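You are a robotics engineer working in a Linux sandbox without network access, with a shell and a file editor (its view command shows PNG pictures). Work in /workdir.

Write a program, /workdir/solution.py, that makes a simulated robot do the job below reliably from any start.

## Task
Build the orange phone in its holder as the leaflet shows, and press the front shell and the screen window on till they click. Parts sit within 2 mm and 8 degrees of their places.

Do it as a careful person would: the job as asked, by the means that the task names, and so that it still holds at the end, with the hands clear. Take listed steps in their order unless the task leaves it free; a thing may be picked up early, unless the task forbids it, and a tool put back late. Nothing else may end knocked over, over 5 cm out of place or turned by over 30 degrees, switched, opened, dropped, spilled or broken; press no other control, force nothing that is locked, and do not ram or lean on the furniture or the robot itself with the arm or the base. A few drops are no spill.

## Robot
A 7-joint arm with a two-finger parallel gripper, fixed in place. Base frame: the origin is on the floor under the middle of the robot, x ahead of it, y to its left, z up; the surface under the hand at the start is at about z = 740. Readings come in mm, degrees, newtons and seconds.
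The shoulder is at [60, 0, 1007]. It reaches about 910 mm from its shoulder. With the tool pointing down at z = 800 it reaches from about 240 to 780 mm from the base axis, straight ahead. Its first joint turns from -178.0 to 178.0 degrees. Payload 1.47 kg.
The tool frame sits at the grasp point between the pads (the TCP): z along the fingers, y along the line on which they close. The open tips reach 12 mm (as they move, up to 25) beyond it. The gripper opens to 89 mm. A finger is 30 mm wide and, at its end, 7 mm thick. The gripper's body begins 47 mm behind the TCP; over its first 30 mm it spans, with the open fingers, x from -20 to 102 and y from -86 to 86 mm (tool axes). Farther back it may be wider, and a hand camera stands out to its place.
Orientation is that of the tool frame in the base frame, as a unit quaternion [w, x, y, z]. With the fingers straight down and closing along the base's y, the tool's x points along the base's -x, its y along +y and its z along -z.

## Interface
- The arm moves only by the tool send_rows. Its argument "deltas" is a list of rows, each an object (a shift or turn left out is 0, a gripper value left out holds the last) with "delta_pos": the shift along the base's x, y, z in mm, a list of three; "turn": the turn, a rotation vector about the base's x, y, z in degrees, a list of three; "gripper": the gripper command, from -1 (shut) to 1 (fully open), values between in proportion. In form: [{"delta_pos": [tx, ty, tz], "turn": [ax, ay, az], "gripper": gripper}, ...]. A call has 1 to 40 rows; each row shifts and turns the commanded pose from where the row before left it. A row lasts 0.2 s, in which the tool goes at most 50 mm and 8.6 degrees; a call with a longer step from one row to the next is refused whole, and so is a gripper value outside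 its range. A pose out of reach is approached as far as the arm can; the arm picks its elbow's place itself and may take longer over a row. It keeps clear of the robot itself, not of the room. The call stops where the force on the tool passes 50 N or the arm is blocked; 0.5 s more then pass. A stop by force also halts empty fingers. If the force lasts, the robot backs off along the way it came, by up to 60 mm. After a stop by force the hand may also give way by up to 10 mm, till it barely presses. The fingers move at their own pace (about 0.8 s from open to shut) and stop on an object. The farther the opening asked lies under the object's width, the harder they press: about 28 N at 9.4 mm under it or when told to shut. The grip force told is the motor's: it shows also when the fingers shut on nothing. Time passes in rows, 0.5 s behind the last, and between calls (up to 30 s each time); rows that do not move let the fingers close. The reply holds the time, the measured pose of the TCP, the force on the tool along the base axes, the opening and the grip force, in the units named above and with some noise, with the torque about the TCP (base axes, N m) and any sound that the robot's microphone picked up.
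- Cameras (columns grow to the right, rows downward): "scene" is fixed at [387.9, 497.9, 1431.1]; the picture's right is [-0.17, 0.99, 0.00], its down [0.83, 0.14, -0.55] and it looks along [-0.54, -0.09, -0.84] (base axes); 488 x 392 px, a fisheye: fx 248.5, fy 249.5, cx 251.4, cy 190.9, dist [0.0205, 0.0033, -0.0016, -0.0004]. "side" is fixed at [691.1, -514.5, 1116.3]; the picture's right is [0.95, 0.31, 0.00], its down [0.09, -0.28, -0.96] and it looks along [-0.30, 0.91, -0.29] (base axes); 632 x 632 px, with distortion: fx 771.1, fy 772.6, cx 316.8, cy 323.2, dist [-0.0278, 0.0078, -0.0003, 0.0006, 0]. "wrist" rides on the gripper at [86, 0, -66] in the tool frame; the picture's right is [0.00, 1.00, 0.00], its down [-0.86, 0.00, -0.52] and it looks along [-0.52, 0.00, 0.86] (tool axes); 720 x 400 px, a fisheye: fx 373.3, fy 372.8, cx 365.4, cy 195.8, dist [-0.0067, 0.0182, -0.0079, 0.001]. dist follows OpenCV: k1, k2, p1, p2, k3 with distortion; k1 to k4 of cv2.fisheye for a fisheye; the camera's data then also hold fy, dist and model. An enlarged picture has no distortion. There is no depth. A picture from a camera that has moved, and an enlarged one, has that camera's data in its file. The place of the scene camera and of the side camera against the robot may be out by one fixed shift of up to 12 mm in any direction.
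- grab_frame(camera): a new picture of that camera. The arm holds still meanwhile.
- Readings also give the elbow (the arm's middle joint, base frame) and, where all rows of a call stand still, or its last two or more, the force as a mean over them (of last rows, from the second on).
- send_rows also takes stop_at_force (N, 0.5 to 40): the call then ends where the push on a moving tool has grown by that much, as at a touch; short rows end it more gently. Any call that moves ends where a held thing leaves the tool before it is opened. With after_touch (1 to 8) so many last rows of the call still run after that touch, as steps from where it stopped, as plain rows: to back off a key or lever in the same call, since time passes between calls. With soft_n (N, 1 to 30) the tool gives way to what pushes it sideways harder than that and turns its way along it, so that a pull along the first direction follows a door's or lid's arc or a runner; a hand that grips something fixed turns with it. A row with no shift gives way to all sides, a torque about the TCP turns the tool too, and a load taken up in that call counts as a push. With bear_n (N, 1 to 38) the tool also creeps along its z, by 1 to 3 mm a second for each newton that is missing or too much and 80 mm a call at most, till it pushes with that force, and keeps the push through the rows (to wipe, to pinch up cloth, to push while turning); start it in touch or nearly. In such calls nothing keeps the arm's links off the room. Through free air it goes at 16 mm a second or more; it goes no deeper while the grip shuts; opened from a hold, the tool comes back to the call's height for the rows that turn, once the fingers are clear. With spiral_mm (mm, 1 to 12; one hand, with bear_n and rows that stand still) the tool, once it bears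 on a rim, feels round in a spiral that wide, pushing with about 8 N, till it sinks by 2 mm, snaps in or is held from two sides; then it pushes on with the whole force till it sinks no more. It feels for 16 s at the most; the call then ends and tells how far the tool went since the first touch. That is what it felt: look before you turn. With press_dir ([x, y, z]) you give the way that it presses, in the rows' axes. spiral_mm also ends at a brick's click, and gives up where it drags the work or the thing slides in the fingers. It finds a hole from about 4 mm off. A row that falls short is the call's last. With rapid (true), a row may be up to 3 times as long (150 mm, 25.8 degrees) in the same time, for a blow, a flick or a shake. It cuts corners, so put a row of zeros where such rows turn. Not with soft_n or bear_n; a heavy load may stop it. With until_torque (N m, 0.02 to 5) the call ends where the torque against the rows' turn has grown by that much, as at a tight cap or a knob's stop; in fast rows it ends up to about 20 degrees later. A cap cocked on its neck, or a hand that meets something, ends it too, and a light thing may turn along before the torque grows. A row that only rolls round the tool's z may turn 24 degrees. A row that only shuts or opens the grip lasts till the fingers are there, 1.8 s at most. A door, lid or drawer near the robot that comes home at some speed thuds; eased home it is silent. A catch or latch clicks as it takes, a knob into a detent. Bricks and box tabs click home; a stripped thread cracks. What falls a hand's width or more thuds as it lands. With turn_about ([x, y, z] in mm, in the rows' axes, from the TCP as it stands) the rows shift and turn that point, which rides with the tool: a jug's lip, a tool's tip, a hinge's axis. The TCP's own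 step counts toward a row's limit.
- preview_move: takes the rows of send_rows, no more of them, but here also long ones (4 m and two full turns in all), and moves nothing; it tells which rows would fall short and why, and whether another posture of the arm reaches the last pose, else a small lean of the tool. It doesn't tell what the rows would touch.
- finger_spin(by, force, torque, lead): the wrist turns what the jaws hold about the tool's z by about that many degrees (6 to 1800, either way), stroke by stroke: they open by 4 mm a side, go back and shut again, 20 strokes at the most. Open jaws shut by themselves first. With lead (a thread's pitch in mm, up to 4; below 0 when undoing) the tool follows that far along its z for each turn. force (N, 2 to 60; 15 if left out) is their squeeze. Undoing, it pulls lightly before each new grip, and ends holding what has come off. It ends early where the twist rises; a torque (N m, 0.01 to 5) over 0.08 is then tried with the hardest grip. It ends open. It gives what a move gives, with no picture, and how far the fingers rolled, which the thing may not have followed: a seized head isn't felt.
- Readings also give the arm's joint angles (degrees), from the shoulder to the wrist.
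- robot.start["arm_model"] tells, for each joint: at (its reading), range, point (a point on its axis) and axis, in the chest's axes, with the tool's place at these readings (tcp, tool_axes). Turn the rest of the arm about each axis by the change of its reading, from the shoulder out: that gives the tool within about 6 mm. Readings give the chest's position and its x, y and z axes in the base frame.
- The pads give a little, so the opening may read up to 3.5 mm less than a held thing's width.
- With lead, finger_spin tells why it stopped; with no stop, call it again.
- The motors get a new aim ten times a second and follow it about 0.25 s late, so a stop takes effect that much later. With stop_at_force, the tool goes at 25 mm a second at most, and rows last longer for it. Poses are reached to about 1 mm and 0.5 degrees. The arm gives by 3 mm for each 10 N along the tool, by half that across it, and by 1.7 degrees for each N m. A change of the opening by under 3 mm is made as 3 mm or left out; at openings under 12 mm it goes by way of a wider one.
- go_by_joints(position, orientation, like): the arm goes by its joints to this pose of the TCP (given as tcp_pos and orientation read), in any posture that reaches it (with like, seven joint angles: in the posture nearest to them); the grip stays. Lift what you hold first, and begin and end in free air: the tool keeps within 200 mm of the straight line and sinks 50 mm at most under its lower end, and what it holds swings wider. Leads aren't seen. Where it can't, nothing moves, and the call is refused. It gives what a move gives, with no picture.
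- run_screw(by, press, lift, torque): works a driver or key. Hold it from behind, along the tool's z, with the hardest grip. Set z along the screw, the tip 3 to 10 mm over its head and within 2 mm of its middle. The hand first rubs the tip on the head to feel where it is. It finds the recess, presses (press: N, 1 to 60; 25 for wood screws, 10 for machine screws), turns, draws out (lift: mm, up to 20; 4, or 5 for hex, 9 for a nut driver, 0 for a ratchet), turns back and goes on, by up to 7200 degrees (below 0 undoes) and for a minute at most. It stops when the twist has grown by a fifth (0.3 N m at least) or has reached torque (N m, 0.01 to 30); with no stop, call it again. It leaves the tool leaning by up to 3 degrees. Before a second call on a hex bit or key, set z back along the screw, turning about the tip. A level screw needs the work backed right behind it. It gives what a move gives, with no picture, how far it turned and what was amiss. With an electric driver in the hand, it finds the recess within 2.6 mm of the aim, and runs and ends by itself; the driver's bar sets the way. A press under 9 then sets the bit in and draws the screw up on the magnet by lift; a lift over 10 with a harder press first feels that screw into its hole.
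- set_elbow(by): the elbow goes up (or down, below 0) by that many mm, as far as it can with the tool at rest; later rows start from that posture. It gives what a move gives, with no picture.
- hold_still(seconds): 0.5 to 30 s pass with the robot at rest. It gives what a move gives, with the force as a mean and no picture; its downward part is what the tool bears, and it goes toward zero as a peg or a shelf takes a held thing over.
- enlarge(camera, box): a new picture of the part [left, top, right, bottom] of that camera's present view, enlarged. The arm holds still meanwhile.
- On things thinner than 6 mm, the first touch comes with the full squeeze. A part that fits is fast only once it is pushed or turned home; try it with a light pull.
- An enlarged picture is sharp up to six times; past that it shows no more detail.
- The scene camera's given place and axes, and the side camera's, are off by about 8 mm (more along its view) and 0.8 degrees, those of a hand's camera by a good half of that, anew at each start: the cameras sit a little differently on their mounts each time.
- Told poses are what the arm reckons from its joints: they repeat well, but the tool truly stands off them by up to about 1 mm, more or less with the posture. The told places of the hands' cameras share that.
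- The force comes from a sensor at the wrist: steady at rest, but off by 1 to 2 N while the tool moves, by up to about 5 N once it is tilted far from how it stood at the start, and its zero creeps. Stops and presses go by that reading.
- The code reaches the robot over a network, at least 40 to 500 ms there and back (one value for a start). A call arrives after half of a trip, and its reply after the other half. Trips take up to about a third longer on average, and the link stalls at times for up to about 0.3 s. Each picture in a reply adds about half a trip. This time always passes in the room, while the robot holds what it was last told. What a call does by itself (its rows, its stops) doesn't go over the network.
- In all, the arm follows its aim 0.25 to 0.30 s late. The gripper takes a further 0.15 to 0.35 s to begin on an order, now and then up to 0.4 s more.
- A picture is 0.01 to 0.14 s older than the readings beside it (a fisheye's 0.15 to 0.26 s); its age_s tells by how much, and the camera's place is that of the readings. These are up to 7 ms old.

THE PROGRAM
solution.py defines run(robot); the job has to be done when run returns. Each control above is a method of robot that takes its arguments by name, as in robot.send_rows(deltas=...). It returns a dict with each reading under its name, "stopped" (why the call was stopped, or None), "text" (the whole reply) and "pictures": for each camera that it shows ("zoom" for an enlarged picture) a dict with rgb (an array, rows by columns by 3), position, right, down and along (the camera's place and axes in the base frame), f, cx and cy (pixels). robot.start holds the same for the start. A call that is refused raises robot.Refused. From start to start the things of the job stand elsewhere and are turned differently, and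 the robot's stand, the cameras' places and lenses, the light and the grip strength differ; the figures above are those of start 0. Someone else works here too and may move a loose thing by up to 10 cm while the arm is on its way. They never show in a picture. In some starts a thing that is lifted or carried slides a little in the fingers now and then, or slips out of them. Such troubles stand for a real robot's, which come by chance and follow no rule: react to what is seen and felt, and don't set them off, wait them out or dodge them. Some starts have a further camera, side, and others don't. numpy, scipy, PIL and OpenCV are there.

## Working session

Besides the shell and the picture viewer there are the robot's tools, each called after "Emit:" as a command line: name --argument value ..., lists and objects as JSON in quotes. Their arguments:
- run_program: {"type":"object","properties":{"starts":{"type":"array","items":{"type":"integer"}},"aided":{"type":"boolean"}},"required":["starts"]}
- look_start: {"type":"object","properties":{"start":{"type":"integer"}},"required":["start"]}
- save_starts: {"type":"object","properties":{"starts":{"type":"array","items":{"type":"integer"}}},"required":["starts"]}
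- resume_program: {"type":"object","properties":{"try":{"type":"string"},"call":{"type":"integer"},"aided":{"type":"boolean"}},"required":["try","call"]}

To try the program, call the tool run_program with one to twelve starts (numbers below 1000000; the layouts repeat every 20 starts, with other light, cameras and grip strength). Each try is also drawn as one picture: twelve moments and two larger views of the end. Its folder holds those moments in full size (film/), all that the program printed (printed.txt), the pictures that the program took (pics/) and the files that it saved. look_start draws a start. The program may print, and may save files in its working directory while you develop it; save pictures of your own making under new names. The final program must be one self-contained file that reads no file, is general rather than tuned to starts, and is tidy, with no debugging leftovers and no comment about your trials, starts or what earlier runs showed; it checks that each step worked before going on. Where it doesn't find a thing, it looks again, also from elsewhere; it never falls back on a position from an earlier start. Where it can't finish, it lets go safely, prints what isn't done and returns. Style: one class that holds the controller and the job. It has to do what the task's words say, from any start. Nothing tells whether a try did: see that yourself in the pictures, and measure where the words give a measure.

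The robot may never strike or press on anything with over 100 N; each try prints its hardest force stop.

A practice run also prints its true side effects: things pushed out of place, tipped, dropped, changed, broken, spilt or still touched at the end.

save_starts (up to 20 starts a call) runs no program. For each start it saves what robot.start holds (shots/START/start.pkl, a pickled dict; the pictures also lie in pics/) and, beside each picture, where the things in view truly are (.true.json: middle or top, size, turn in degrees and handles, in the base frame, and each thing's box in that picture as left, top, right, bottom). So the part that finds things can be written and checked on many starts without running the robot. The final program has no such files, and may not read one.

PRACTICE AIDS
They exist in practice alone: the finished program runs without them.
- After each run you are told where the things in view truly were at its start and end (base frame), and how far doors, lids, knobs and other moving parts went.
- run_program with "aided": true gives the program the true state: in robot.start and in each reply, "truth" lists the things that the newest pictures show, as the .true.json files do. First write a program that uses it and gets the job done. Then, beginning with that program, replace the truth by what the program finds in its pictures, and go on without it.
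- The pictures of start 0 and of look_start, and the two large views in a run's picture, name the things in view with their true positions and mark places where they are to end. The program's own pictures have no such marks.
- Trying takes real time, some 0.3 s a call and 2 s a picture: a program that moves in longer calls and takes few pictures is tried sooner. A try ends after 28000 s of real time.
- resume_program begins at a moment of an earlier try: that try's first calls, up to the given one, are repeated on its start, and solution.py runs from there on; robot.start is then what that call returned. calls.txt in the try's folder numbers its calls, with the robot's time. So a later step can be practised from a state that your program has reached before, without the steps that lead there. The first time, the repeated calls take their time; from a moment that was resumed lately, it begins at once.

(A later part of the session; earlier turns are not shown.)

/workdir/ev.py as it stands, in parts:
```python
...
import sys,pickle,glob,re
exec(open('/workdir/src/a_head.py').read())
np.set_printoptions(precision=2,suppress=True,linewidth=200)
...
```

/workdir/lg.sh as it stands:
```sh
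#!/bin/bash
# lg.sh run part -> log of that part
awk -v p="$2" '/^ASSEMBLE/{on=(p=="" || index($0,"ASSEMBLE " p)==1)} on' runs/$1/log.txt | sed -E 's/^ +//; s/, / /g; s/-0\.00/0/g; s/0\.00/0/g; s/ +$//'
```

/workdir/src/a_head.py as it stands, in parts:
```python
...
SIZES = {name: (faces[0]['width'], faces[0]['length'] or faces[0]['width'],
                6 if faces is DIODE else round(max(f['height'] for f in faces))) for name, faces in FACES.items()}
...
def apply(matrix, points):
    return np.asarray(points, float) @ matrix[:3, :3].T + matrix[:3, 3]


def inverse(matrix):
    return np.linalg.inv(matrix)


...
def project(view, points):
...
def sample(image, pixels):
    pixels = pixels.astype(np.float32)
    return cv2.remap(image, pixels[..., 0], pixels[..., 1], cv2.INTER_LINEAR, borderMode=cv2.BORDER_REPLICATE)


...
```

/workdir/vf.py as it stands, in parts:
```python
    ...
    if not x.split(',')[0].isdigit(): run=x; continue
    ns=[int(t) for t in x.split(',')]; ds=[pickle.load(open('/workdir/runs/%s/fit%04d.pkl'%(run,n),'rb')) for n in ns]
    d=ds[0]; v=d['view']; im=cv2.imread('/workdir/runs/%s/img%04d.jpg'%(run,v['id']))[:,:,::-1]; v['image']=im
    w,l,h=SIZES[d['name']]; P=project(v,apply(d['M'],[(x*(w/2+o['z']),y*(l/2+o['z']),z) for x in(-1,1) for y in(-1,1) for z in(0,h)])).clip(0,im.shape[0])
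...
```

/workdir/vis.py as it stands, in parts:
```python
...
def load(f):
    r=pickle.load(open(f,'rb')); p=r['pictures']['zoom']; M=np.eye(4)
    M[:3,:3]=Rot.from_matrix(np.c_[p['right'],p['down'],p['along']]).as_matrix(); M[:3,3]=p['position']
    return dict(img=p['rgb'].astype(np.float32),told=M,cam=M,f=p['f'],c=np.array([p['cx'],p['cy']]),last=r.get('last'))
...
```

```bash
cd /workdir; python sm.py 019 -p board earpiece screen "number pad" "call keys" shell | awk '{k=$1; c[k]++} /^[a-z]/{delete c} c[k]<=2' | cut -c1-250; ./lg.sh 019_start27 shell | awk '/^INSERT/{on=1} on{print} /^RUB/{exit}' | cut -c1-140
```

```text
board
  22   PT(-1.4,10,-0.6) T[0.1 0.3 -0.6] | #38 f0.54 (0.4 -0.0 0) proud -0.28 ok
  27   PT(-1.2,25,-0.6) F[-0.0 -0.0 0.1] | #38 f0.54 (-0.1 0.5 0) proud -0.47 ok
  34   PT(-1.4,10,-1.0) T[-0.3 0.8 -0.1] T[-0.1 -0.1 0.1] | #42 f0.52 (-0.3 0.6 0) proud -0.06 ok
  38   PT(-1.6,10,-0.9) T[-0.0 0.4 0.5] | #46 f0.50 (0.6 0.3 -0) proud -0.11 ok
earpiece
  22   PT(1.4,25,-0.5) F[0.2 -0.2 -0.5] | #52 f1.00 (0.2 -0.6 -0) proud -0.48 ok
  27   PT(1.5,25,-0.3) F[0.1 -0.0 0.8] | #51 f1.00 (-0.1 0.3 0) proud 0.41 ok
  34   PT(1.7,25,-0.1) F[0.3 0.3 1.0] | #56 f0.59 (0.9 0.6 -1) proud 0.10 ok
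  38   PT(1.3,25,-1.2) T[-0.1 0.0 1.1] | #59 f1.00 (-0.8 0.1 1) proud -0.54 ok
screen
  22   PT(1.6,10,-0.5) F[0.1 -0.1 -1.6] | #68 f0.53 (-0.7 0.7 -0) proud -0.30 ok
  27   PT(1.4,10,-1.2) F[0.1 0.2 -1.1] | #67 f0.50 (-0.2 2.9 -0) proud 0.09 RUB | #70 f0.50 (0.5 -1.1 -0) proud -0.40 ok
  34   PT(1.7,10,-0.5) F[-0.3 0.5 -1.2] | #72 f0.50 (-0.7 1.3 -0) proud 0.28 RUB | #75 f0.50 (-0.1 -0.7 0) proud -0.52 ok
  38   PT(1.9,10,-1.2) F[0.2 -0.2 -1.0] | #75 f0.53 (-0.4 1.2 -0) proud 0.18 ok
number pad
  22   PT(3.3,15,-0.1) F[0.3 0.1 -1.6] | #84 f0.63 (-0.4 1.8 -0) proud 0.74 RUB | #87 f0.66 (-0.8 -0.5 -0) proud 0.44 ok
  27   PT(4.0,15,-0.0) T[0.1 0.3 0.5] | #86 f0.73 (-0.9 0.8 0) proud 0.86 RUB | #89 f0.66 (-0.7 0.2 0) proud 0.92 RUB | #92 f0.69 (-0.9 0.2 0) proud 1.07 RUB | #95 f0.67 (-0.6 0.2 0) proud -0.01 ok
  34   PT(3.6,15,-0.6) T[-0.0 0.0 0.6] | #91 f0.66 (-0.2 0.2 -0) !FORCE proud 0.19 ok
  38   PT(4.0,15,0.2) T[0.3 -0.1 0.6] | #91 f0.66 (0.0 0.0 -0) proud 0.23 ok
call keys
  22   PT(3.6,20,0.5) T[-0.6 0.3 0.7] | #101 f0.60 (-1.0 2.5 1) proud 1.36 RUB | #104 f0.58 (-0.9 1.8 0) proud 1.16 RUB | #107 f0.60 (-1.2 2.1 0) proud 0.99 RUB !FORCE | #110 f0.59 (-1.5 2.7 0) proud 0.54 NO
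  22   x S1 x x S5 x x x x
  27   PT(3.5,20,-0.6) F[-0.6 -0.1 -0.3] | #109 f0.42 (-0.7 -1.5 -0) proud 0.03 RUB | #112 f0.41 (-0.5 0.9 -0) proud -0.13 ok
  34   PT(3.7,20,0.3) F[0.5 0.6 1.0] T[0.0 0.0 0.3] | #108 f0.59 (-0.5 -3.7 0) proud 0.24 RUB | #111 f0.60 (-0.4 -3.2 0) proud 0.39 RUB | #114 f0.63 (-0.3 -3.3 0) proud 2.26 RUB | #117 f0.49 (-0.7 0.7 -0) proud -0.21 ok
  38   PT(3.5,20,-0.6) F[0.1 -0.4 -0.3] | #105 f0.44 (-0.5 -2.3 -0) proud 0.04 RUB | #108 f0.45 (-0.7 0.1 -0) proud 0.00 ok
shell
  27   PT(3.0,10,-0.2) T[-0.3 0.3 4.2] T[0.2 0.2 3.7] T[0.0 -0.3 3.8] T[-0.1 0.0 4.3] | #140 f0.47 (0.3 -0.3 -0) proud 1.64 proud 0.14 RUB | #143 f0.77 (-0.1 0.0 -0) proud -0.03 proud -0.24 RUB | #146 f0.75 (0.6 -0.0 0) proud 0.04 proud -0.05 RUB | #
  27   PT(3.3,10,0.0) T[0.3 -0.1 1.6] | #164 f0.76 (-0.1 0.3 0) proud 0.09 proud -0.20 RUB | #167 f0.76 (0.4 -0.4 0) proud 0.27 proud -1.13 RUB | #170 f0.73 (-0.0 -0.2 -0) proud 0.41 proud 0.16 RUB | #173 f0.75 (0.5 -0.4 0) proud 0.32 NO
  34   x S1 x x S5 x x x x
  38   PT(3.0,10,-0.2) T[0.0 0.0 1.7] | #124 f0.49 (-0.2 -0.1 -0) proud 1.33 proud 1.07 RUB | #127 f0.49 (-0.1 -0.4 0) proud 1.46 proud 0.99 RUB | #130 f0.43 (0.0 -0.3 -0) proud 1.16 proud -0.22 RUB | #133 f0.64 (0.1 0.4 0) proud -0.26 NO
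  38   PT(3.5,10,0.0) T[0.0 -0.1 -0.3] | #148 f0.63 (-0.3 0.3 0) proud 0.10 proud -0.07 RUB | #151 f0.62 (-0.2 0.1 0) proud 0.06 proud 0.01 RUB | #154 f0.63 (0.1 -0.1 0) proud 0.34 proud -0.07 RUB | #157 f0.64 (-0.5 -0.3 0) proud 0.06 NO
INSERT shell
fit#120 shell f=0.82 d=[0.05 -0.54 -0.01] [0 0 -0.14] at [-111.11 33.76 22.08] [0.17 0.27 0.82]
fit#121 shell f=0.91 d=[0.04 -0.13 -0.31] [-0.20 -0.24 -0.02] at [-111.07 33.63 21.77] [-0.03 0.02 0.80]
254 send t=526.1 p=[638.3 230.5 798.3] F=[0.4 0.5 -0.4] o=58.0 [68 59 -64 95 68 60 -62]
fit#122 shell f=0.66 d=[-0.01 0 -0.01] [0 0 0.01] at [-0.39 0.55 21.65] [0.11 0.15 -0.06]
fit#123 shell f=0.73 d=[0.06 -0.14 -0.31] [-0.22 -0.25 -0.03] at [-0.33 0.41 21.34] [-0.12 -0.10 -0.09]
fit#124 holder f=1.00 d=[-0.15 -0.42 -0.42] [0 0 -0.10] at [-0.15 -0.42 -0.42] [0 0 -0.10]
fit#125 housing f=0 d=[0 0 0] [0 0 0] at [-0.30 0.08 -0.01] [0 0 -0.02]
257 send t=527.7 p=[637.9 230.7 793.2] F=[0.1 0.2 -0.4] o=58.0
258 send t=529.3 p=[637.7 229.4 790.3] F=[0.3 0.4 -0.5] o=58.0
259 send t=531.0 p=[637.8 230.5 791.3] F=[0.7 0.3 -0.6] o=58.0
260 send t=534.6 p=[637.9 230.6 786.3] F=[0.2 0.6 0.8] o=58.0  T15
touch True part-seat [-0.28 0.29 4.17] [0.09 -0.27 0.03]
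261 send t=536.6 p=[637.7 230.5 790.5] F=[0.4 0.2 -0.7] o=58.0
fit#126 shell f=0.57 d=[0.03 0 -0.01] [0 0 -0.01] at [-0.99 0.74 14.29] [0.41 -0.23 0.03]
fit#127 shell f=0.66 d=[0.06 -0.13 -0.34] [-0.21 -0.29 -0.02] at [-0.93 0.61 13.95] [0.19 -0.52 0.01]
fit#128 holder f=1.00 d=[-0.49 0.10 0.23] [0 0 0.06] at [-0.49 0.10 0.23] [0 0 0.06]
fit#129 housing f=0 d=[0 0 0] [0 0 0] at [-0.30 0.08 -0.01] [0 0 -0.02]
264 send t=538.6 p=[637.8 230.2 791.4] F=[0.4 0.0 -0.6] o=58.0
265 send t=542.4 p=[638.1 230.7 786.1] F=[0.5 0.5 0.3] o=58.0  T16
touch True part-seat [0.16 0.17 3.73] [-0.39 0.05 -0.01]
266 send t=544.4 p=[637.9 230.6 791.3] F=[0.4 0.1 -0.4] o=58.0
fit#130 shell f=0.60 d=[-0.02 0.01 -0.01] [0 0 0] at [-0.40 0.56 14.49] [-0.10 0.06 -0.07]
fit#131 shell f=0.67 d=[0.05 -0.14 -0.31] [-0.21 -0.24 -0.03] at [-0.35 0.42 14.18] [-0.31 -0.19 -0.10]
fit#132 holder f=1.00 d=[0.31 -0.02 -0.27] [0 0 -0.03] at [0.31 -0.02 -0.27] [0 0 -0.03]
fit#133 housing f=0 d=[0 0 0] [0 0 0] at [-0.30 0.08 -0.01] [0 0 -0.02]
269 send t=546.5 p=[637.9 230.5 791.2] F=[0.5 0.0 -0.3] o=58.0
270 send t=550.1 p=[637.9 230.3 785.9] F=[0.2 -0.2 0.4] o=58.0  T15
touch True part-seat [0.04 -0.31 3.79] [-0.58 -0.10 -0.10]
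271 send t=552.3 p=[638.1 230.1 791.1] F=[0.2 0.2 -0.5] o=58.0
fit#134 shell f=0.60 d=[0.01 -0.01 0] [0 0 0.01] at [-0.46 0.45 14.99] [0.03 0.23 -0.10]
fit#135 shell f=0.66 d=[0.05 -0.14 -0.29] [-0.25 -0.27 -0.03] at [-0.41 0.31 14.70] [-0.23 -0.04 -0.13]
fit#136 holder f=1.00 d=[-0.21 0.06 0.02] [0 0 0.02] at [-0.21 0.06 0.02] [0 0 0.02]
fit#137 housing f=0 d=[0 0 0] [0 0 0] at [-0.30 0.08 -0.01] [0 0 -0.02]
274 send t=554.4 p=[638.1 230.2 790.6] F=[0.6 0.2 -0.5] o=58.0
275 send t=556.0 p=[638.0 230.3 790.4] F=[0.4 0.0 -0.5] o=58.0
276 send t=559.4 p=[637.7 230.7 786.4] F=[0.1 0.3 0.6] o=58.0  T14
touch True part-seat [-0.11 0.02 4.27] [-0.01 -0.22 -0.12]
insert True
RELEASE shell
277 send t=561.0 p=[637.7 230.7 786.4] F=[0.2 0.1 -0.3] o=61.6
278 send t=562.4 p=[637.9 230.6 804.1] F=[0.5 0.0 -0.3] o=61.6
CHECK shell
state 278
279 send t=565.9 p=[645.2 237.8 804.7] F=[0.1 0.2 -0.1] o=88.3 [62 62 -63 81 57 71 -51]
fit#138 holder f=1.00 d=[0.15 -0.26 -0.02] [0 0 0.01] at [0.15 -0.26 -0.02] [0 0 0.01]
fit#139 housing f=0 d=[0 0 0] [0 0 0] at [-0.30 0.08 -0.01] [0 0 -0.02]
fit#140 shell f=0.47 d=[0.34 -0.31 0] [0 0 -0.13] at [0.04 -0.23 6.00] [0 0 -0.15]
281 send t=568.0 p=[645.3 237.3 802.7] F=[0.4 0.3 -0.2] o=0.0
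282 send t=569.0 p=[644.5 237.4 797.3] F=[0.4 0.4 -0.2] o=0.0
283 send t=573.0 p=[645.6 237.8 792.3] F=[0.3 -0.2 0.5] o=0.0  T17
touch True tip 18.68 proud 1.64
284 send t=574.6 p=[645.1 237.8 792.1] F=[-0.2 0.1 3.4] o=0.0
285 send t=576.3 p=[645.6 237.9 792.0] F=[-0.4 0.0 4.8] o=0.0
286 send t=577.9 p=[645.7 238.0 792.0] F=[0.3 0.0 6.0] o=0.0
287 send t=579.5 p=[645.8 238.0 791.8] F=[-1.0 -0.4 9.1] o=0.0
288 send t=581.1 p=[645.9 237.7 791.7] F=[-1.7 -0.6 10.6] o=0.0
289 send t=582.8 p=[646.1 237.6 791.6] F=[-2.5 -0.7 12.2] o=0.0
290 send t=584.4 p=[646.2 237.6 791.5] F=[-4.2 -0.8 15.4] o=0.0
291 send t=586.0 p=[646.3 237.6 791.4] F=[-5.0 -0.9 17.1] o=0.0
292 send t=587.6 p=[646.3 237.6 791.2] F=[-6.6 -1.1 20.2] o=0.0
293 send t=589.3 p=[645.9 237.9 790.2] F=[-6.7 -1.3 20.7] o=0.0   {'heard': 'snap'}
294 send t=590.9 p=[645.9 237.9 790.1] F=[-8.2 -1.5 23.7] o=0.0
295 send t=592.5 p=[645.9 237.8 790.1] F=[-9.1 -1.5 25.4] o=0.0
296 send t=594.2 p=[646.0 237.8 790.0] F=[-9.8 -1.8 27.0] o=0.0
press False
297 send t=595.0 p=[646.0 237.8 790.1] F=[-8.5 -1.6 24.1] o=0.0
298 send t=597.0 p=[645.7 237.7 790.9] F=[-0.3 0.1 3.8] o=0.0  T7
touch True tip 17.19 proud 0.14
RUB [-0.02 0.46 0]
```

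```bash
cd /workdir && grep -n "heard" runs/019_start*/log.txt runs/018*/log.txt runs/016*/log.txt | cut -c1-170; grep -n -B3 -A2 "passed its limit" runs/019_start{22,34}/log.txt | cut -c1-220; for p in screen "number pad" "call keys" shell; do echo $p; FZ=1 NF=9 python ev.py "$p" 019_start{22,27,34,38} | cut -c1-260; done
```

```text
runs/019_start27/log.txt:504:      293 send t=589.3 p=[645.9, 237.9, 790.2] F=[-6.7, -1.3, 20.7] o=0.0   {'heard': 'snap'}
runs/019_start38/log.txt:484:      290 send t=611.0 p=[470.3, 341.5, 791.3] F=[-7.3, -4.6, 24.5] o=0.0   {'heard': 'snap'}
runs/019_start38/log.txt:491:      296 send t=621.8 p=[470.3, 340.5, 795.4] F=[-0.3, -0.3, 0.1] o=0.0   {'heard': 'pop'}
runs/019_start38/log.txt:513:      313 send t=658.0 p=[470.1, 341.5, 791.4] F=[-8.5, -5.1, 25.2] o=0.0   {'heard': 'snap'}
runs/019_start38/log.txt:520:      319 send t=668.9 p=[469.7, 341.5, 795.3] F=[-0.4, -0.1, 0.4] o=0.0   {'heard': 'pop'}
runs/019_start38/log.txt:542:      336 send t=704.6 p=[470.1, 342.2, 791.6] F=[-6.1, -3.9, 23.9] o=0.0   {'heard': 'snap'}
runs/019_start22/log.txt-401-      236 send t=474.1 p=[490.2, 219.1, 796.3] F=[0.5, 0.3, 0.2] o=0.0  T12 
runs/019_start22/log.txt-402-   touch True tip 17.88 proud 0.99
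runs/019_start22/log.txt-403-   RUB [-0.62 -2.34 -0.00]
runs/019_start22/log.txt:404:      237 send t=474.9 p=[490.1, 219.0, 796.2] F=[0.8, 0.2, -0.3] o=0.0 [85, 23, -54, 137, 97, 22, -99] stopped in row 2: the force on the tool passed its limit at 50 N (the readings are from
runs/019_start22/log.txt-405-      238 send t=476.3 p=[489.5, 219.0, 812.1] F=[0.6, 0.0, -0.4] o=0.0   
runs/019_start22/log.txt-406-      239 send t=477.4 p=[490.5, 219.2, 855.5] F=[0.7, 0.1, -0.6] o=0.0   
--
runs/019_start34/log.txt-328-   fit#91 number pad f=0.66 d=[-0.24 0.18 -0.00] [0.00 -0.00 -0.04] at [0.34 -42.80 9.89] [0.00 0.00 -0.26]
runs/019_start34/log.txt-329-      191 send t=441.5 p=[542.0, 201.7, 807.5] F=[-0.3, -0.7, -0.9] o=0.0   
runs/019_start34/log.txt-330-      192 send t=443.0 p=[542.2, 202.8, 799.2] F=[-0.5, -0.7, -0.8] o=0.0   
runs/019_start34/log.txt:331:      193 send t=446.3 p=[542.0, 202.3, 795.4] F=[-0.7, -1.0, -0.8] o=0.0  stopped in row 13: the force on the tool passed its limit at 50 N (the readings are from after the stop); the  
runs/019_start34/log.txt-332-   touch True tip 17.08 proud 0.19
runs/019_start34/log.txt-333-      194 send t=448.1 p=[541.9, 202.6, 811.8] F=[-0.6, -1.1, -1.3] o=0.0   
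screen
PICK1 f [0.51 0.51 0.56 0.5 ] dz [-0.  0.  0. -0.] ['22#59', '27#58', '34#63', '38#66']
     0: n-0.37/0 f+0.00/28 | 1: n+0.13/4 f-0.01/38
INSERT1 f [0.5  0.42 0.4  0.36] dz [ 0. -0. -0. -0.] ['22#60', '27#59', '34#64', '38#67']
     0: n-0.27/22 f-0.03/37 | 1: n-0.40/24 f-0.04/34
CHECK1 f [0.52 0.5  0.5  0.53] dz [-0. -0. -0. -0.] ['22#68', '27#67', '34#72', '38#75']
     0: n+0.06/34 f-0.34/21 | 1: n-0.16/33 f-0.53/20
number pad
PICK1 f [0.06 0.21 0.19 0.01] dz [-0. -0. -0. -0.] ['22#75', '27#77', '34#82', '38#82']
     1: n-0.23/9 f-0.18/2 | 14: n+0.02/11 f-0.12/12 | 15: n+0.02/12 f-0.12/11 | 16: n-0.00/16 f-0.11/17 | 17: n-0.04/17 f-0.07/16 | 18: n-0.11/17 f-0.03/15
INSERT1 f [0.51 0.64 0.62 0.61] dz [-0. -0. -0. -0.] ['22#76', '27#78', '34#83', '38#83']
     1: n-0.17/10 f-0.05/0 | 14: n-0.04/11 f-0.09/7 | 15: n-0.06/1 f-0.07/0 | 16: n-0.01/22 f-0.08/22 | 17: n-0.03/18 f-0.07/18 | 18: n-0.05/17 f-0.03/16
CHECK1 f [0.62 0.73 0.67 0.66] dz [-0. -0. -0. -0.] ['22#84', '27#86', '34#91', '38#91']
     1: n-0.18/10 f-0.27/5 | 14: n+0.04/7 f-0.03/4 | 15: n+0.06/7 f-0.04/7 | 16: n+0.18/12 f-0.12/10 | 17: n+0.06/10 f-0.02/9 | 18: n-0.05/10 f+0.04/8
call keys
PICK1 f [0.63 0.53 0.68 0.5 ] dz [-0. -0. -0. -0.] ['22#94', '27#102', '34#98', '38#98']
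     1: n-0.00/10 f-0.11/2 | 5: n-0.01/10 f-0.14/9 | 6: n-0.02/10 f-0.17/9
INSERT1 f [0.56 0.54 0.58 0.55] dz [-0. -0.  0. -0.] ['22#95', '27#103', '34#99', '38#99']
     1: n+0.01/4 f-0.04/0 | 5: n-0.01/10 f-0.08/8 | 6: n-0.03/9 f-0.06/8
CHECK1 f [0.58 0.42 0.61 0.44] dz [-0. -0. -0. -0.] ['22#101', '27#109', '34#108', '38#105']
     1: n-0.00/2 f-0.01/6 | 5: n-0.02/7 f-0.13/6 | 6: n-0.01/5 f-0.12/5
shell
PICK1 f [0.71 0.47] dz [-0.01 -0.01] ['27#119', '38#115']
     0: n-0.01/7 f-0.22/10 | 1: n+0.00/12 f-0.11/10 | 2: n-0.07/12 f-0.14/10 | 3: n+0.42/8 f-0.53/0 | 4: n+0.03/3 f-0.43/16 | 5: n+0.17/9 f-0.26/5 | 6: n-0.02/48 f+0.00/33 | 7: n-0.05/48 f+0.05/33 | 8: n-0.08/48 f+0.07/34
INSERT1 f [0.82 0.65 0.64 0.48 0.61 0.62 0.76 0.61 0.44 0.72 0.67 0.58] dz [-0.01  0.    0.    0.    0.    0.   -0.01  0.   -0.    0.   -0.    0.01] ['27#120', '27#156', '27#180', '27#204']
     0: n+0.06/38 f-0.03/37 | 1: n-0.04/11 f+0.08/10 | 2: n-0.05/11 f-0.01/8 | 3: n-0.52/0 f-0.06/10 | 4: n-0.52/0 f-0.26/0 | 5: n+0.13/12 f-0.46/0 | 6: n+0.02/46 f-0.02/36 | 7: n+0.01/46 f-0.01/37 | 8: n+0.01/47 f-0.01/37
CHECK1 f [0.48 0.77 0.77 0.79 0.74 0.77 0.48 0.65 0.65 0.65 0.63 0.65] dz [ 0.   -0.   -0.   -0.   -0.   -0.    0.   -0.01 -0.01 -0.01 -0.01 -0.01] ['27#140', '27#164', '27#188', '27#212']
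     0: n-0.02/4 f-0.17/23 | 1: n-0.19/11 f-0.02/10 | 2: n+0.00/12 f-0.12/9 | 5: n-0.62/0 f-0.42/0 | 6: n+0.08/36 f-0.01/28 | 7: n+0.06/36 f-0.01/28 | 8: n+0.05/37 f-0.00/29
```

```bash
cd /workdir && python vf.py 019_start27 67 86 109 140 019_start34 72 91 108 019_start22 110 -c 4 -s 450 -z 6
```

```text
(no output)
```

View /workdir/v/a.png

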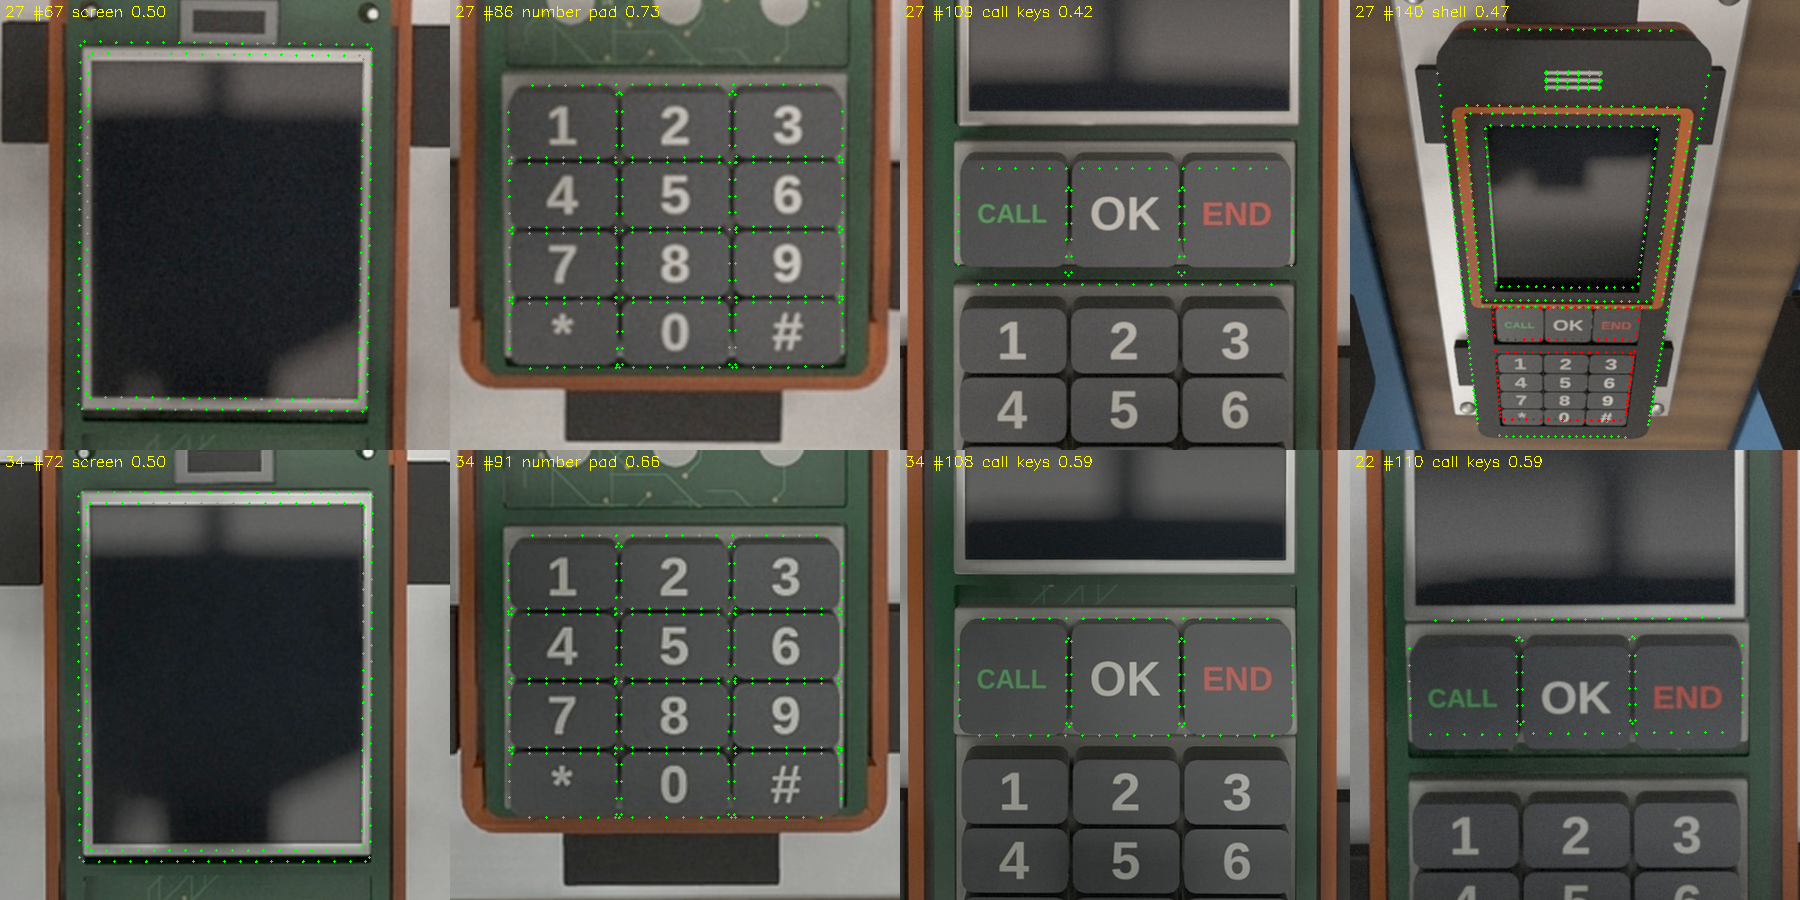

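```bash
cd /workdir && cat > rc.py <<'E'
# rc.py run fit:height ... [-k px/mm] : rectified views of a part with a mm ruler
import sys,pickle
exec(open('/workdir/src/a_head.py').read())
a=sys.argv[1:]; K=10
if '-k' in a: i=a.index('-k'); K=float(a[i+1]); del a[i:i+2]
tiles=[]
for x in a:
    if ':' not in x: run=x; continue
    n,h=x.split(':'); d=pickle.load(open('/workdir/runs/%s/fit%04d.pkl'%(run,int(n)),'rb')); v=d['view']
    v['image']=cv2.imread('/workdir/runs/%s/img%04d.jpg'%(run,v['id'])).astype(np.float32); w,l,_=SIZES[d['name']]
    xs=np.arange(-round(w/2+4),round(w/2+4),1/K); ys=-np.arange(-round(l/2+6),round(l/2+6),1/K); X,Y=np.meshgrid(xs,ys)
    t=sample(v['image'],project(v,apply(d['M'],np.stack([X,Y,X*0+float(h)],-1)))); t=(255*(t/255)**.7).astype(np.uint8)
    for y in range(-80,81,2):
        r=int(round((ys[0]-y)*K))
        if 0<=r<len(ys): cv2.line(t,(0,r),(14 if y%10==0 else 7,r),(0,255,255),1); (y%10==0) and cv2.putText(t,str(y),(16,r+4),0,.35,(0,255,255))
    for xx in range(-40,41,2):
        c=int(round((xx-xs[0])*K))
        if 0<=c<len(xs): cv2.line(t,(c,0),(c,14 if xx%10==0 else 7),(0,255,255),1)
    e=apply(inverse(d['M']),v['camera'][:3,3]); cv2.putText(t,'%s eye %.0f %.0f %.0f'%(x,*e),(20,t.shape[0]-6),0,.45,(0,255,255)); tiles.append(t)
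H=max(t.shape[0] for t in tiles); W=max(t.shape[1] for t in tiles); tiles=[np.pad(t,((0,H-t.shape[0]),(0,W-t.shape[1]),(0,0))) for t in tiles]; c=max(1,min(len(tiles),int(1700/W)))
while len(tiles)%c: tiles.append(tiles[0]*0)
cv2.imwrite('/workdir/v/a.png',np.vstack([np.hstack(tiles[i:i+c]) for i in range(0,len(tiles),c)]))
E
grep -h "passed its limit" runs/019_start34/log.txt | head -1 | cut -c1-400; ./lg.sh 019_start34 "call keys" | grep -E "fit|touch|PICK|INSERT" | head -20 | cut -c1-120; python rc.py 019_start34 98:7 99:7 101:7 117:7 82:7 83:7 -k 10
```

```text
      193 send t=446.3 p=[542.0, 202.3, 795.4] F=[-0.7, -1.0, -0.8] o=0.0  stopped in row 13: the force on the tool passed its limit at 50 N (the readings are from after the stop); the  
fit#92 call keys f=0.55 d=[-0.02 0.57 0] [0 0 -0.27] at [-132.31 -158.73 3.07] [0 0 1.08]
fit#93 call keys f=0.71 d=[-0.47 -0.54 -1.32] [0 0 -0.01] at [-132.77 -159.28 1.75] [0 0 1.07]
fit#94 call keys f=0.70 d=[0.01 -0.05 -0.03] [-0.46 -0.13 0.06] at [-132.77 -159.33 1.72] [-0.45 -0.14 1.13]
fit#95 call keys f=0.72 d=[0.55 -0.41 0] [0 0 0.02] at [-132.22 -159.68 1.75] [0 0 1.10]
fit#96 call keys f=0.72 d=[-0.05 0.28 0.65] [0 0 -0.02] at [-132.27 -159.40 2.40] [0 0 1.07]
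fit#97 call keys f=0.72 d=[-0.03 0.34 0.67] [0.58 -0.17 0.05] at [-132.25 -159.34 2.42] [0.59 -0.16 1.15]
PICK call keys
touch True tip -3.96 proud -20.85
fit#98 call keys f=0.71 d=[-0.03 -0.37 0] [0 0 -0.02] at [-132.29 -159.13 3.03] [0 0 1.07]
INSERT call keys
fit#99 call keys f=0.55 d=[-0.41 0.88 0] [0 0 0] at [-132.77 -158.37 21.58] [0.23 -0.09 0.92]
fit#100 call keys f=0.55 d=[0 -0.87 0] [0 0 0] at [1.97 -15.17 21.15] [-0.11 0.15 0.01]
fit#101 holder f=1.00 d=[0.14 -0.02 -0.16] [0 0 -0.01] at [0.14 -0.02 -0.16] [0 0 -0.01]
fit#102 board f=0.62 d=[0.32 -0.06 0] [0 0 0.29] at [1.07 0.45 8.39] [0 0 0.07]
touch False part-seat [0.51 0.57 1.00] [0.14 -0.23 0]
fit#103 call keys f=0.53 d=[-0.03 4.01 0] [0 0 0] at [1.61 -9.46 12.83] [0.25 -0.18 0.03]
fit#104 holder f=1.00 d=[0.11 0.09 0.46] [0 0 -0.03] at [0.11 0.09 0.46] [0 0 -0.03]
fit#105 board f=0.65 d=[-0.09 -0.05 0] [0 0 -0.02] at [0.97 0.40 8.39] [0 0 0.05]
touch True part-seat [0.02 0.04 0.35] [0.18 -0.19 0.42]
fit#106 holder f=1.00 d=[-0.06 0.22 -0.25] [0 0 0.03] at [-0.06 0.22 -0.25] [0 0 0.03]
```

View /workdir/v/a.png

```text
read_image /workdir/v/a.png failed: ret.returncode=1, ret.stderr=b'convert: the picture is 900x10320 pixels; each side may be at most 4096\n'
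```

```bash
cd /workdir && python rc.py 019_start34 98:7 99:7 100:7 117:7 82:7 83:7 85:7 91:7 -k 8; python -c "
import cv2; print(cv2.imread('/workdir/v/a.png').shape)"; ./lg.sh 019_start34 "number pad" | grep -E "fit#8[2-7]" | cut -c1-100
```

```text
(768, 1664, 3)
fit#82 number pad f=0.22 d=[-0.02 0.35 0] [0 0 0.02] at [-224.20 -164.08 3.08] [0 0 1.09]
fit#83 number pad f=0.62 d=[-0.14 -0.51 0] [0 0 -0.20] at [-224.92 -163.60 18.92] [0.10 0.04 0.99]
fit#84 number pad f=0.67 d=[-0.14 -3.22 -4.16] [-3.26 0.05 -0.01] at [-225.01 -166.81 14.76] [-3.16 
fit#85 number pad f=0.60 d=[-0.01 -0.02 0] [0 0 0.04] at [1.18 -43.72 18.66] [0.15 0.31 -0.36]
fit#86 number pad f=0.63 d=[-0.02 -1.08 -1.44] [-0.95 -0.13 0.06] at [1.14 -44.80 17.22] [-0.80 0.18
fit#87 holder f=1.00 d=[-0.09 -0.39 -0.19] [0 0 0] at [-0.09 -0.39 -0.19] [0 0 0]
```

View /workdir/v/a.png

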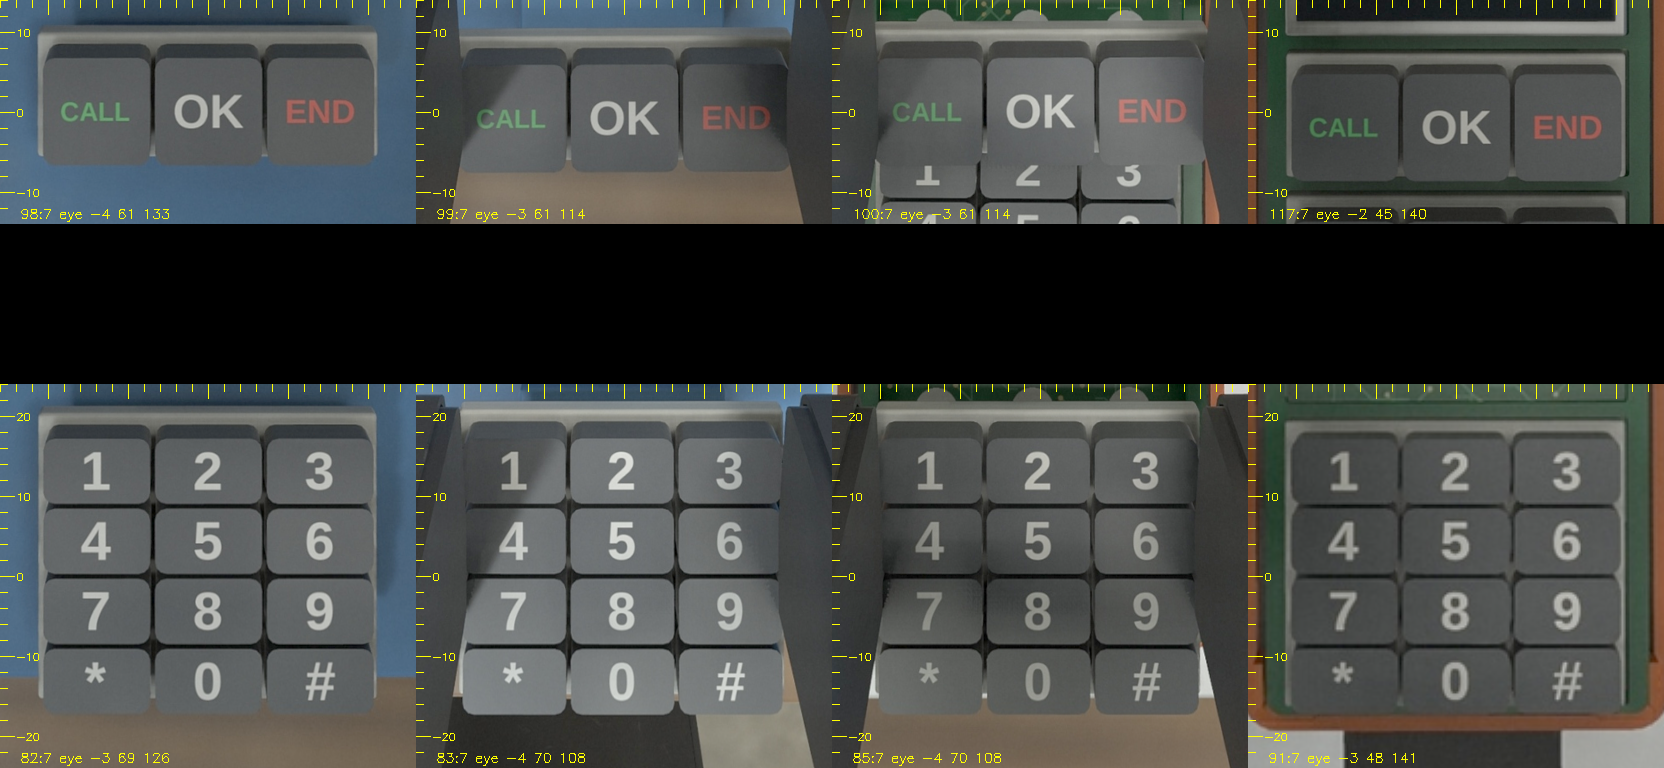

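```bash
cd /workdir && ./lg.sh 019_start27 screen | grep -E "fit#.* screen|touch|inspect|pick" | head -16 | cut -c1-110; ./lg.sh 019_start34 shell | grep -E "cand|fit#|inspect|REF" | head -12 | cut -c1-150; python rc.py 019_start27 52:4 58:4 62:4 70:4 -k 8
```

```text
fit#52 screen f=0.50 d=[-0.44 0.54 0] [0 0 0.03] at [-201.13 -93.36 3.21] [0 0 0.86]
fit#53 screen f=0.90 d=[-0.36 -1.23 -2.01] [0 0 -0.13] at [-201.48 -94.60 1.20] [0 0 0.72]
fit#54 screen f=0.95 d=[-0.06 -0.10 -0.15] [-0.25 -0.08 0.15] at [-201.54 -94.70 1.05] [-0.25 -0.09 0.88]
fit#55 screen f=0.90 d=[0.38 -0.04 0] [0 0 0.12] at [-201.10 -94.64 1.20] [0 0 0.85]
fit#56 screen f=0.90 d=[0.01 -0.07 -0.12] [0 0 0] at [-201.09 -94.71 1.08] [-0.01 0 0.84]
fit#57 screen f=0.95 d=[0.02 -0.20 -0.33] [-0.37 0.02 0] at [-201.08 -94.84 0.86] [-0.37 0.01 0.84]
inspect [-201.14 -94.02 2.12][0 0 0.85]
touch True tip -3.68 proud -17.57
fit#58 screen f=0.51 d=[0.39 1.21 0] [0 0 0] at [-200.77 -92.81 3.32] [0 0 0.84]
pick True low 1.45 lean 10 dz -1.20
fit#59 screen f=0.61 d=[-0.37 -0.85 0] [0 0 -0.04] at [-200.90 -93.15 18.54] [0.26 -0.32 1.07]
fit#60 screen f=0.84 d=[0.48 -1.70 -1.91] [-0.63 0.41 -0.20] at [-200.38 -94.84 16.63] [-0.37 0.09 0.87]
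fit#61 screen f=0.99 d=[-0.03 0.07 0] [0 0 -0.05] at [-0.48 25.07 19.00] [0.50 0.11 -0.05]
fit#62 screen f=0.96 d=[0 0.01 -0.04] [-0.12 -0.01 0.01] at [-0.48 25.08 18.96] [0.39 0.10 -0.04]
touch False part-seat [0.13 0.17 -1.06] [-0.16 -0.12 -0.04]
fit#67 screen f=0.50 d=[-0.18 2.94 0] [0 0 -0.39] at [-0.98 27.71 9.89] [0 0 -0.01]
cand [('0.92' '[-119.47 29.72]' 148) ('0.80' '[-142.49 -8.61]' -32) ('0.41' '[-185.30 17.85]' -31)]
inspect None
cand [('0.90' '[-118.96 30]' 148) ('0.76' '[-144.08 -10.84]' -32) ('0.27' '[47.18 68.07]' 0)]
inspect None
fit#118 shell f=0.42 d=[-0.18 0.36 0] [0 0 -0.05] at [-144.04 -10.44 -3.92] [0.01 0 -31.60]
fit#119 shell f=0.45 d=[-0.08 -0.28 -0.59] [0 0 -0.04] at [-144.25 -10.63 -4.51] [0.01 0 -31.64]
fit#120 shell f=0.45 d=[-0.04 -0.28 -0.51] [-0.13 -0.17 0.03] at [-144.22 -10.66 -4.43] [-0.16 -0.13 -31.57]
inspect None
REFUSED go_by_joints it found no way there; nothing moved
REFUSED go_by_joints it found no way there; nothing moved
cand [('0.98' '[-119.00 29.73]' 148) ('0.81' '[-144.23 -11.07]' -32) ('0.40' '[-185.45 17.35]' -32)]
inspect None
```

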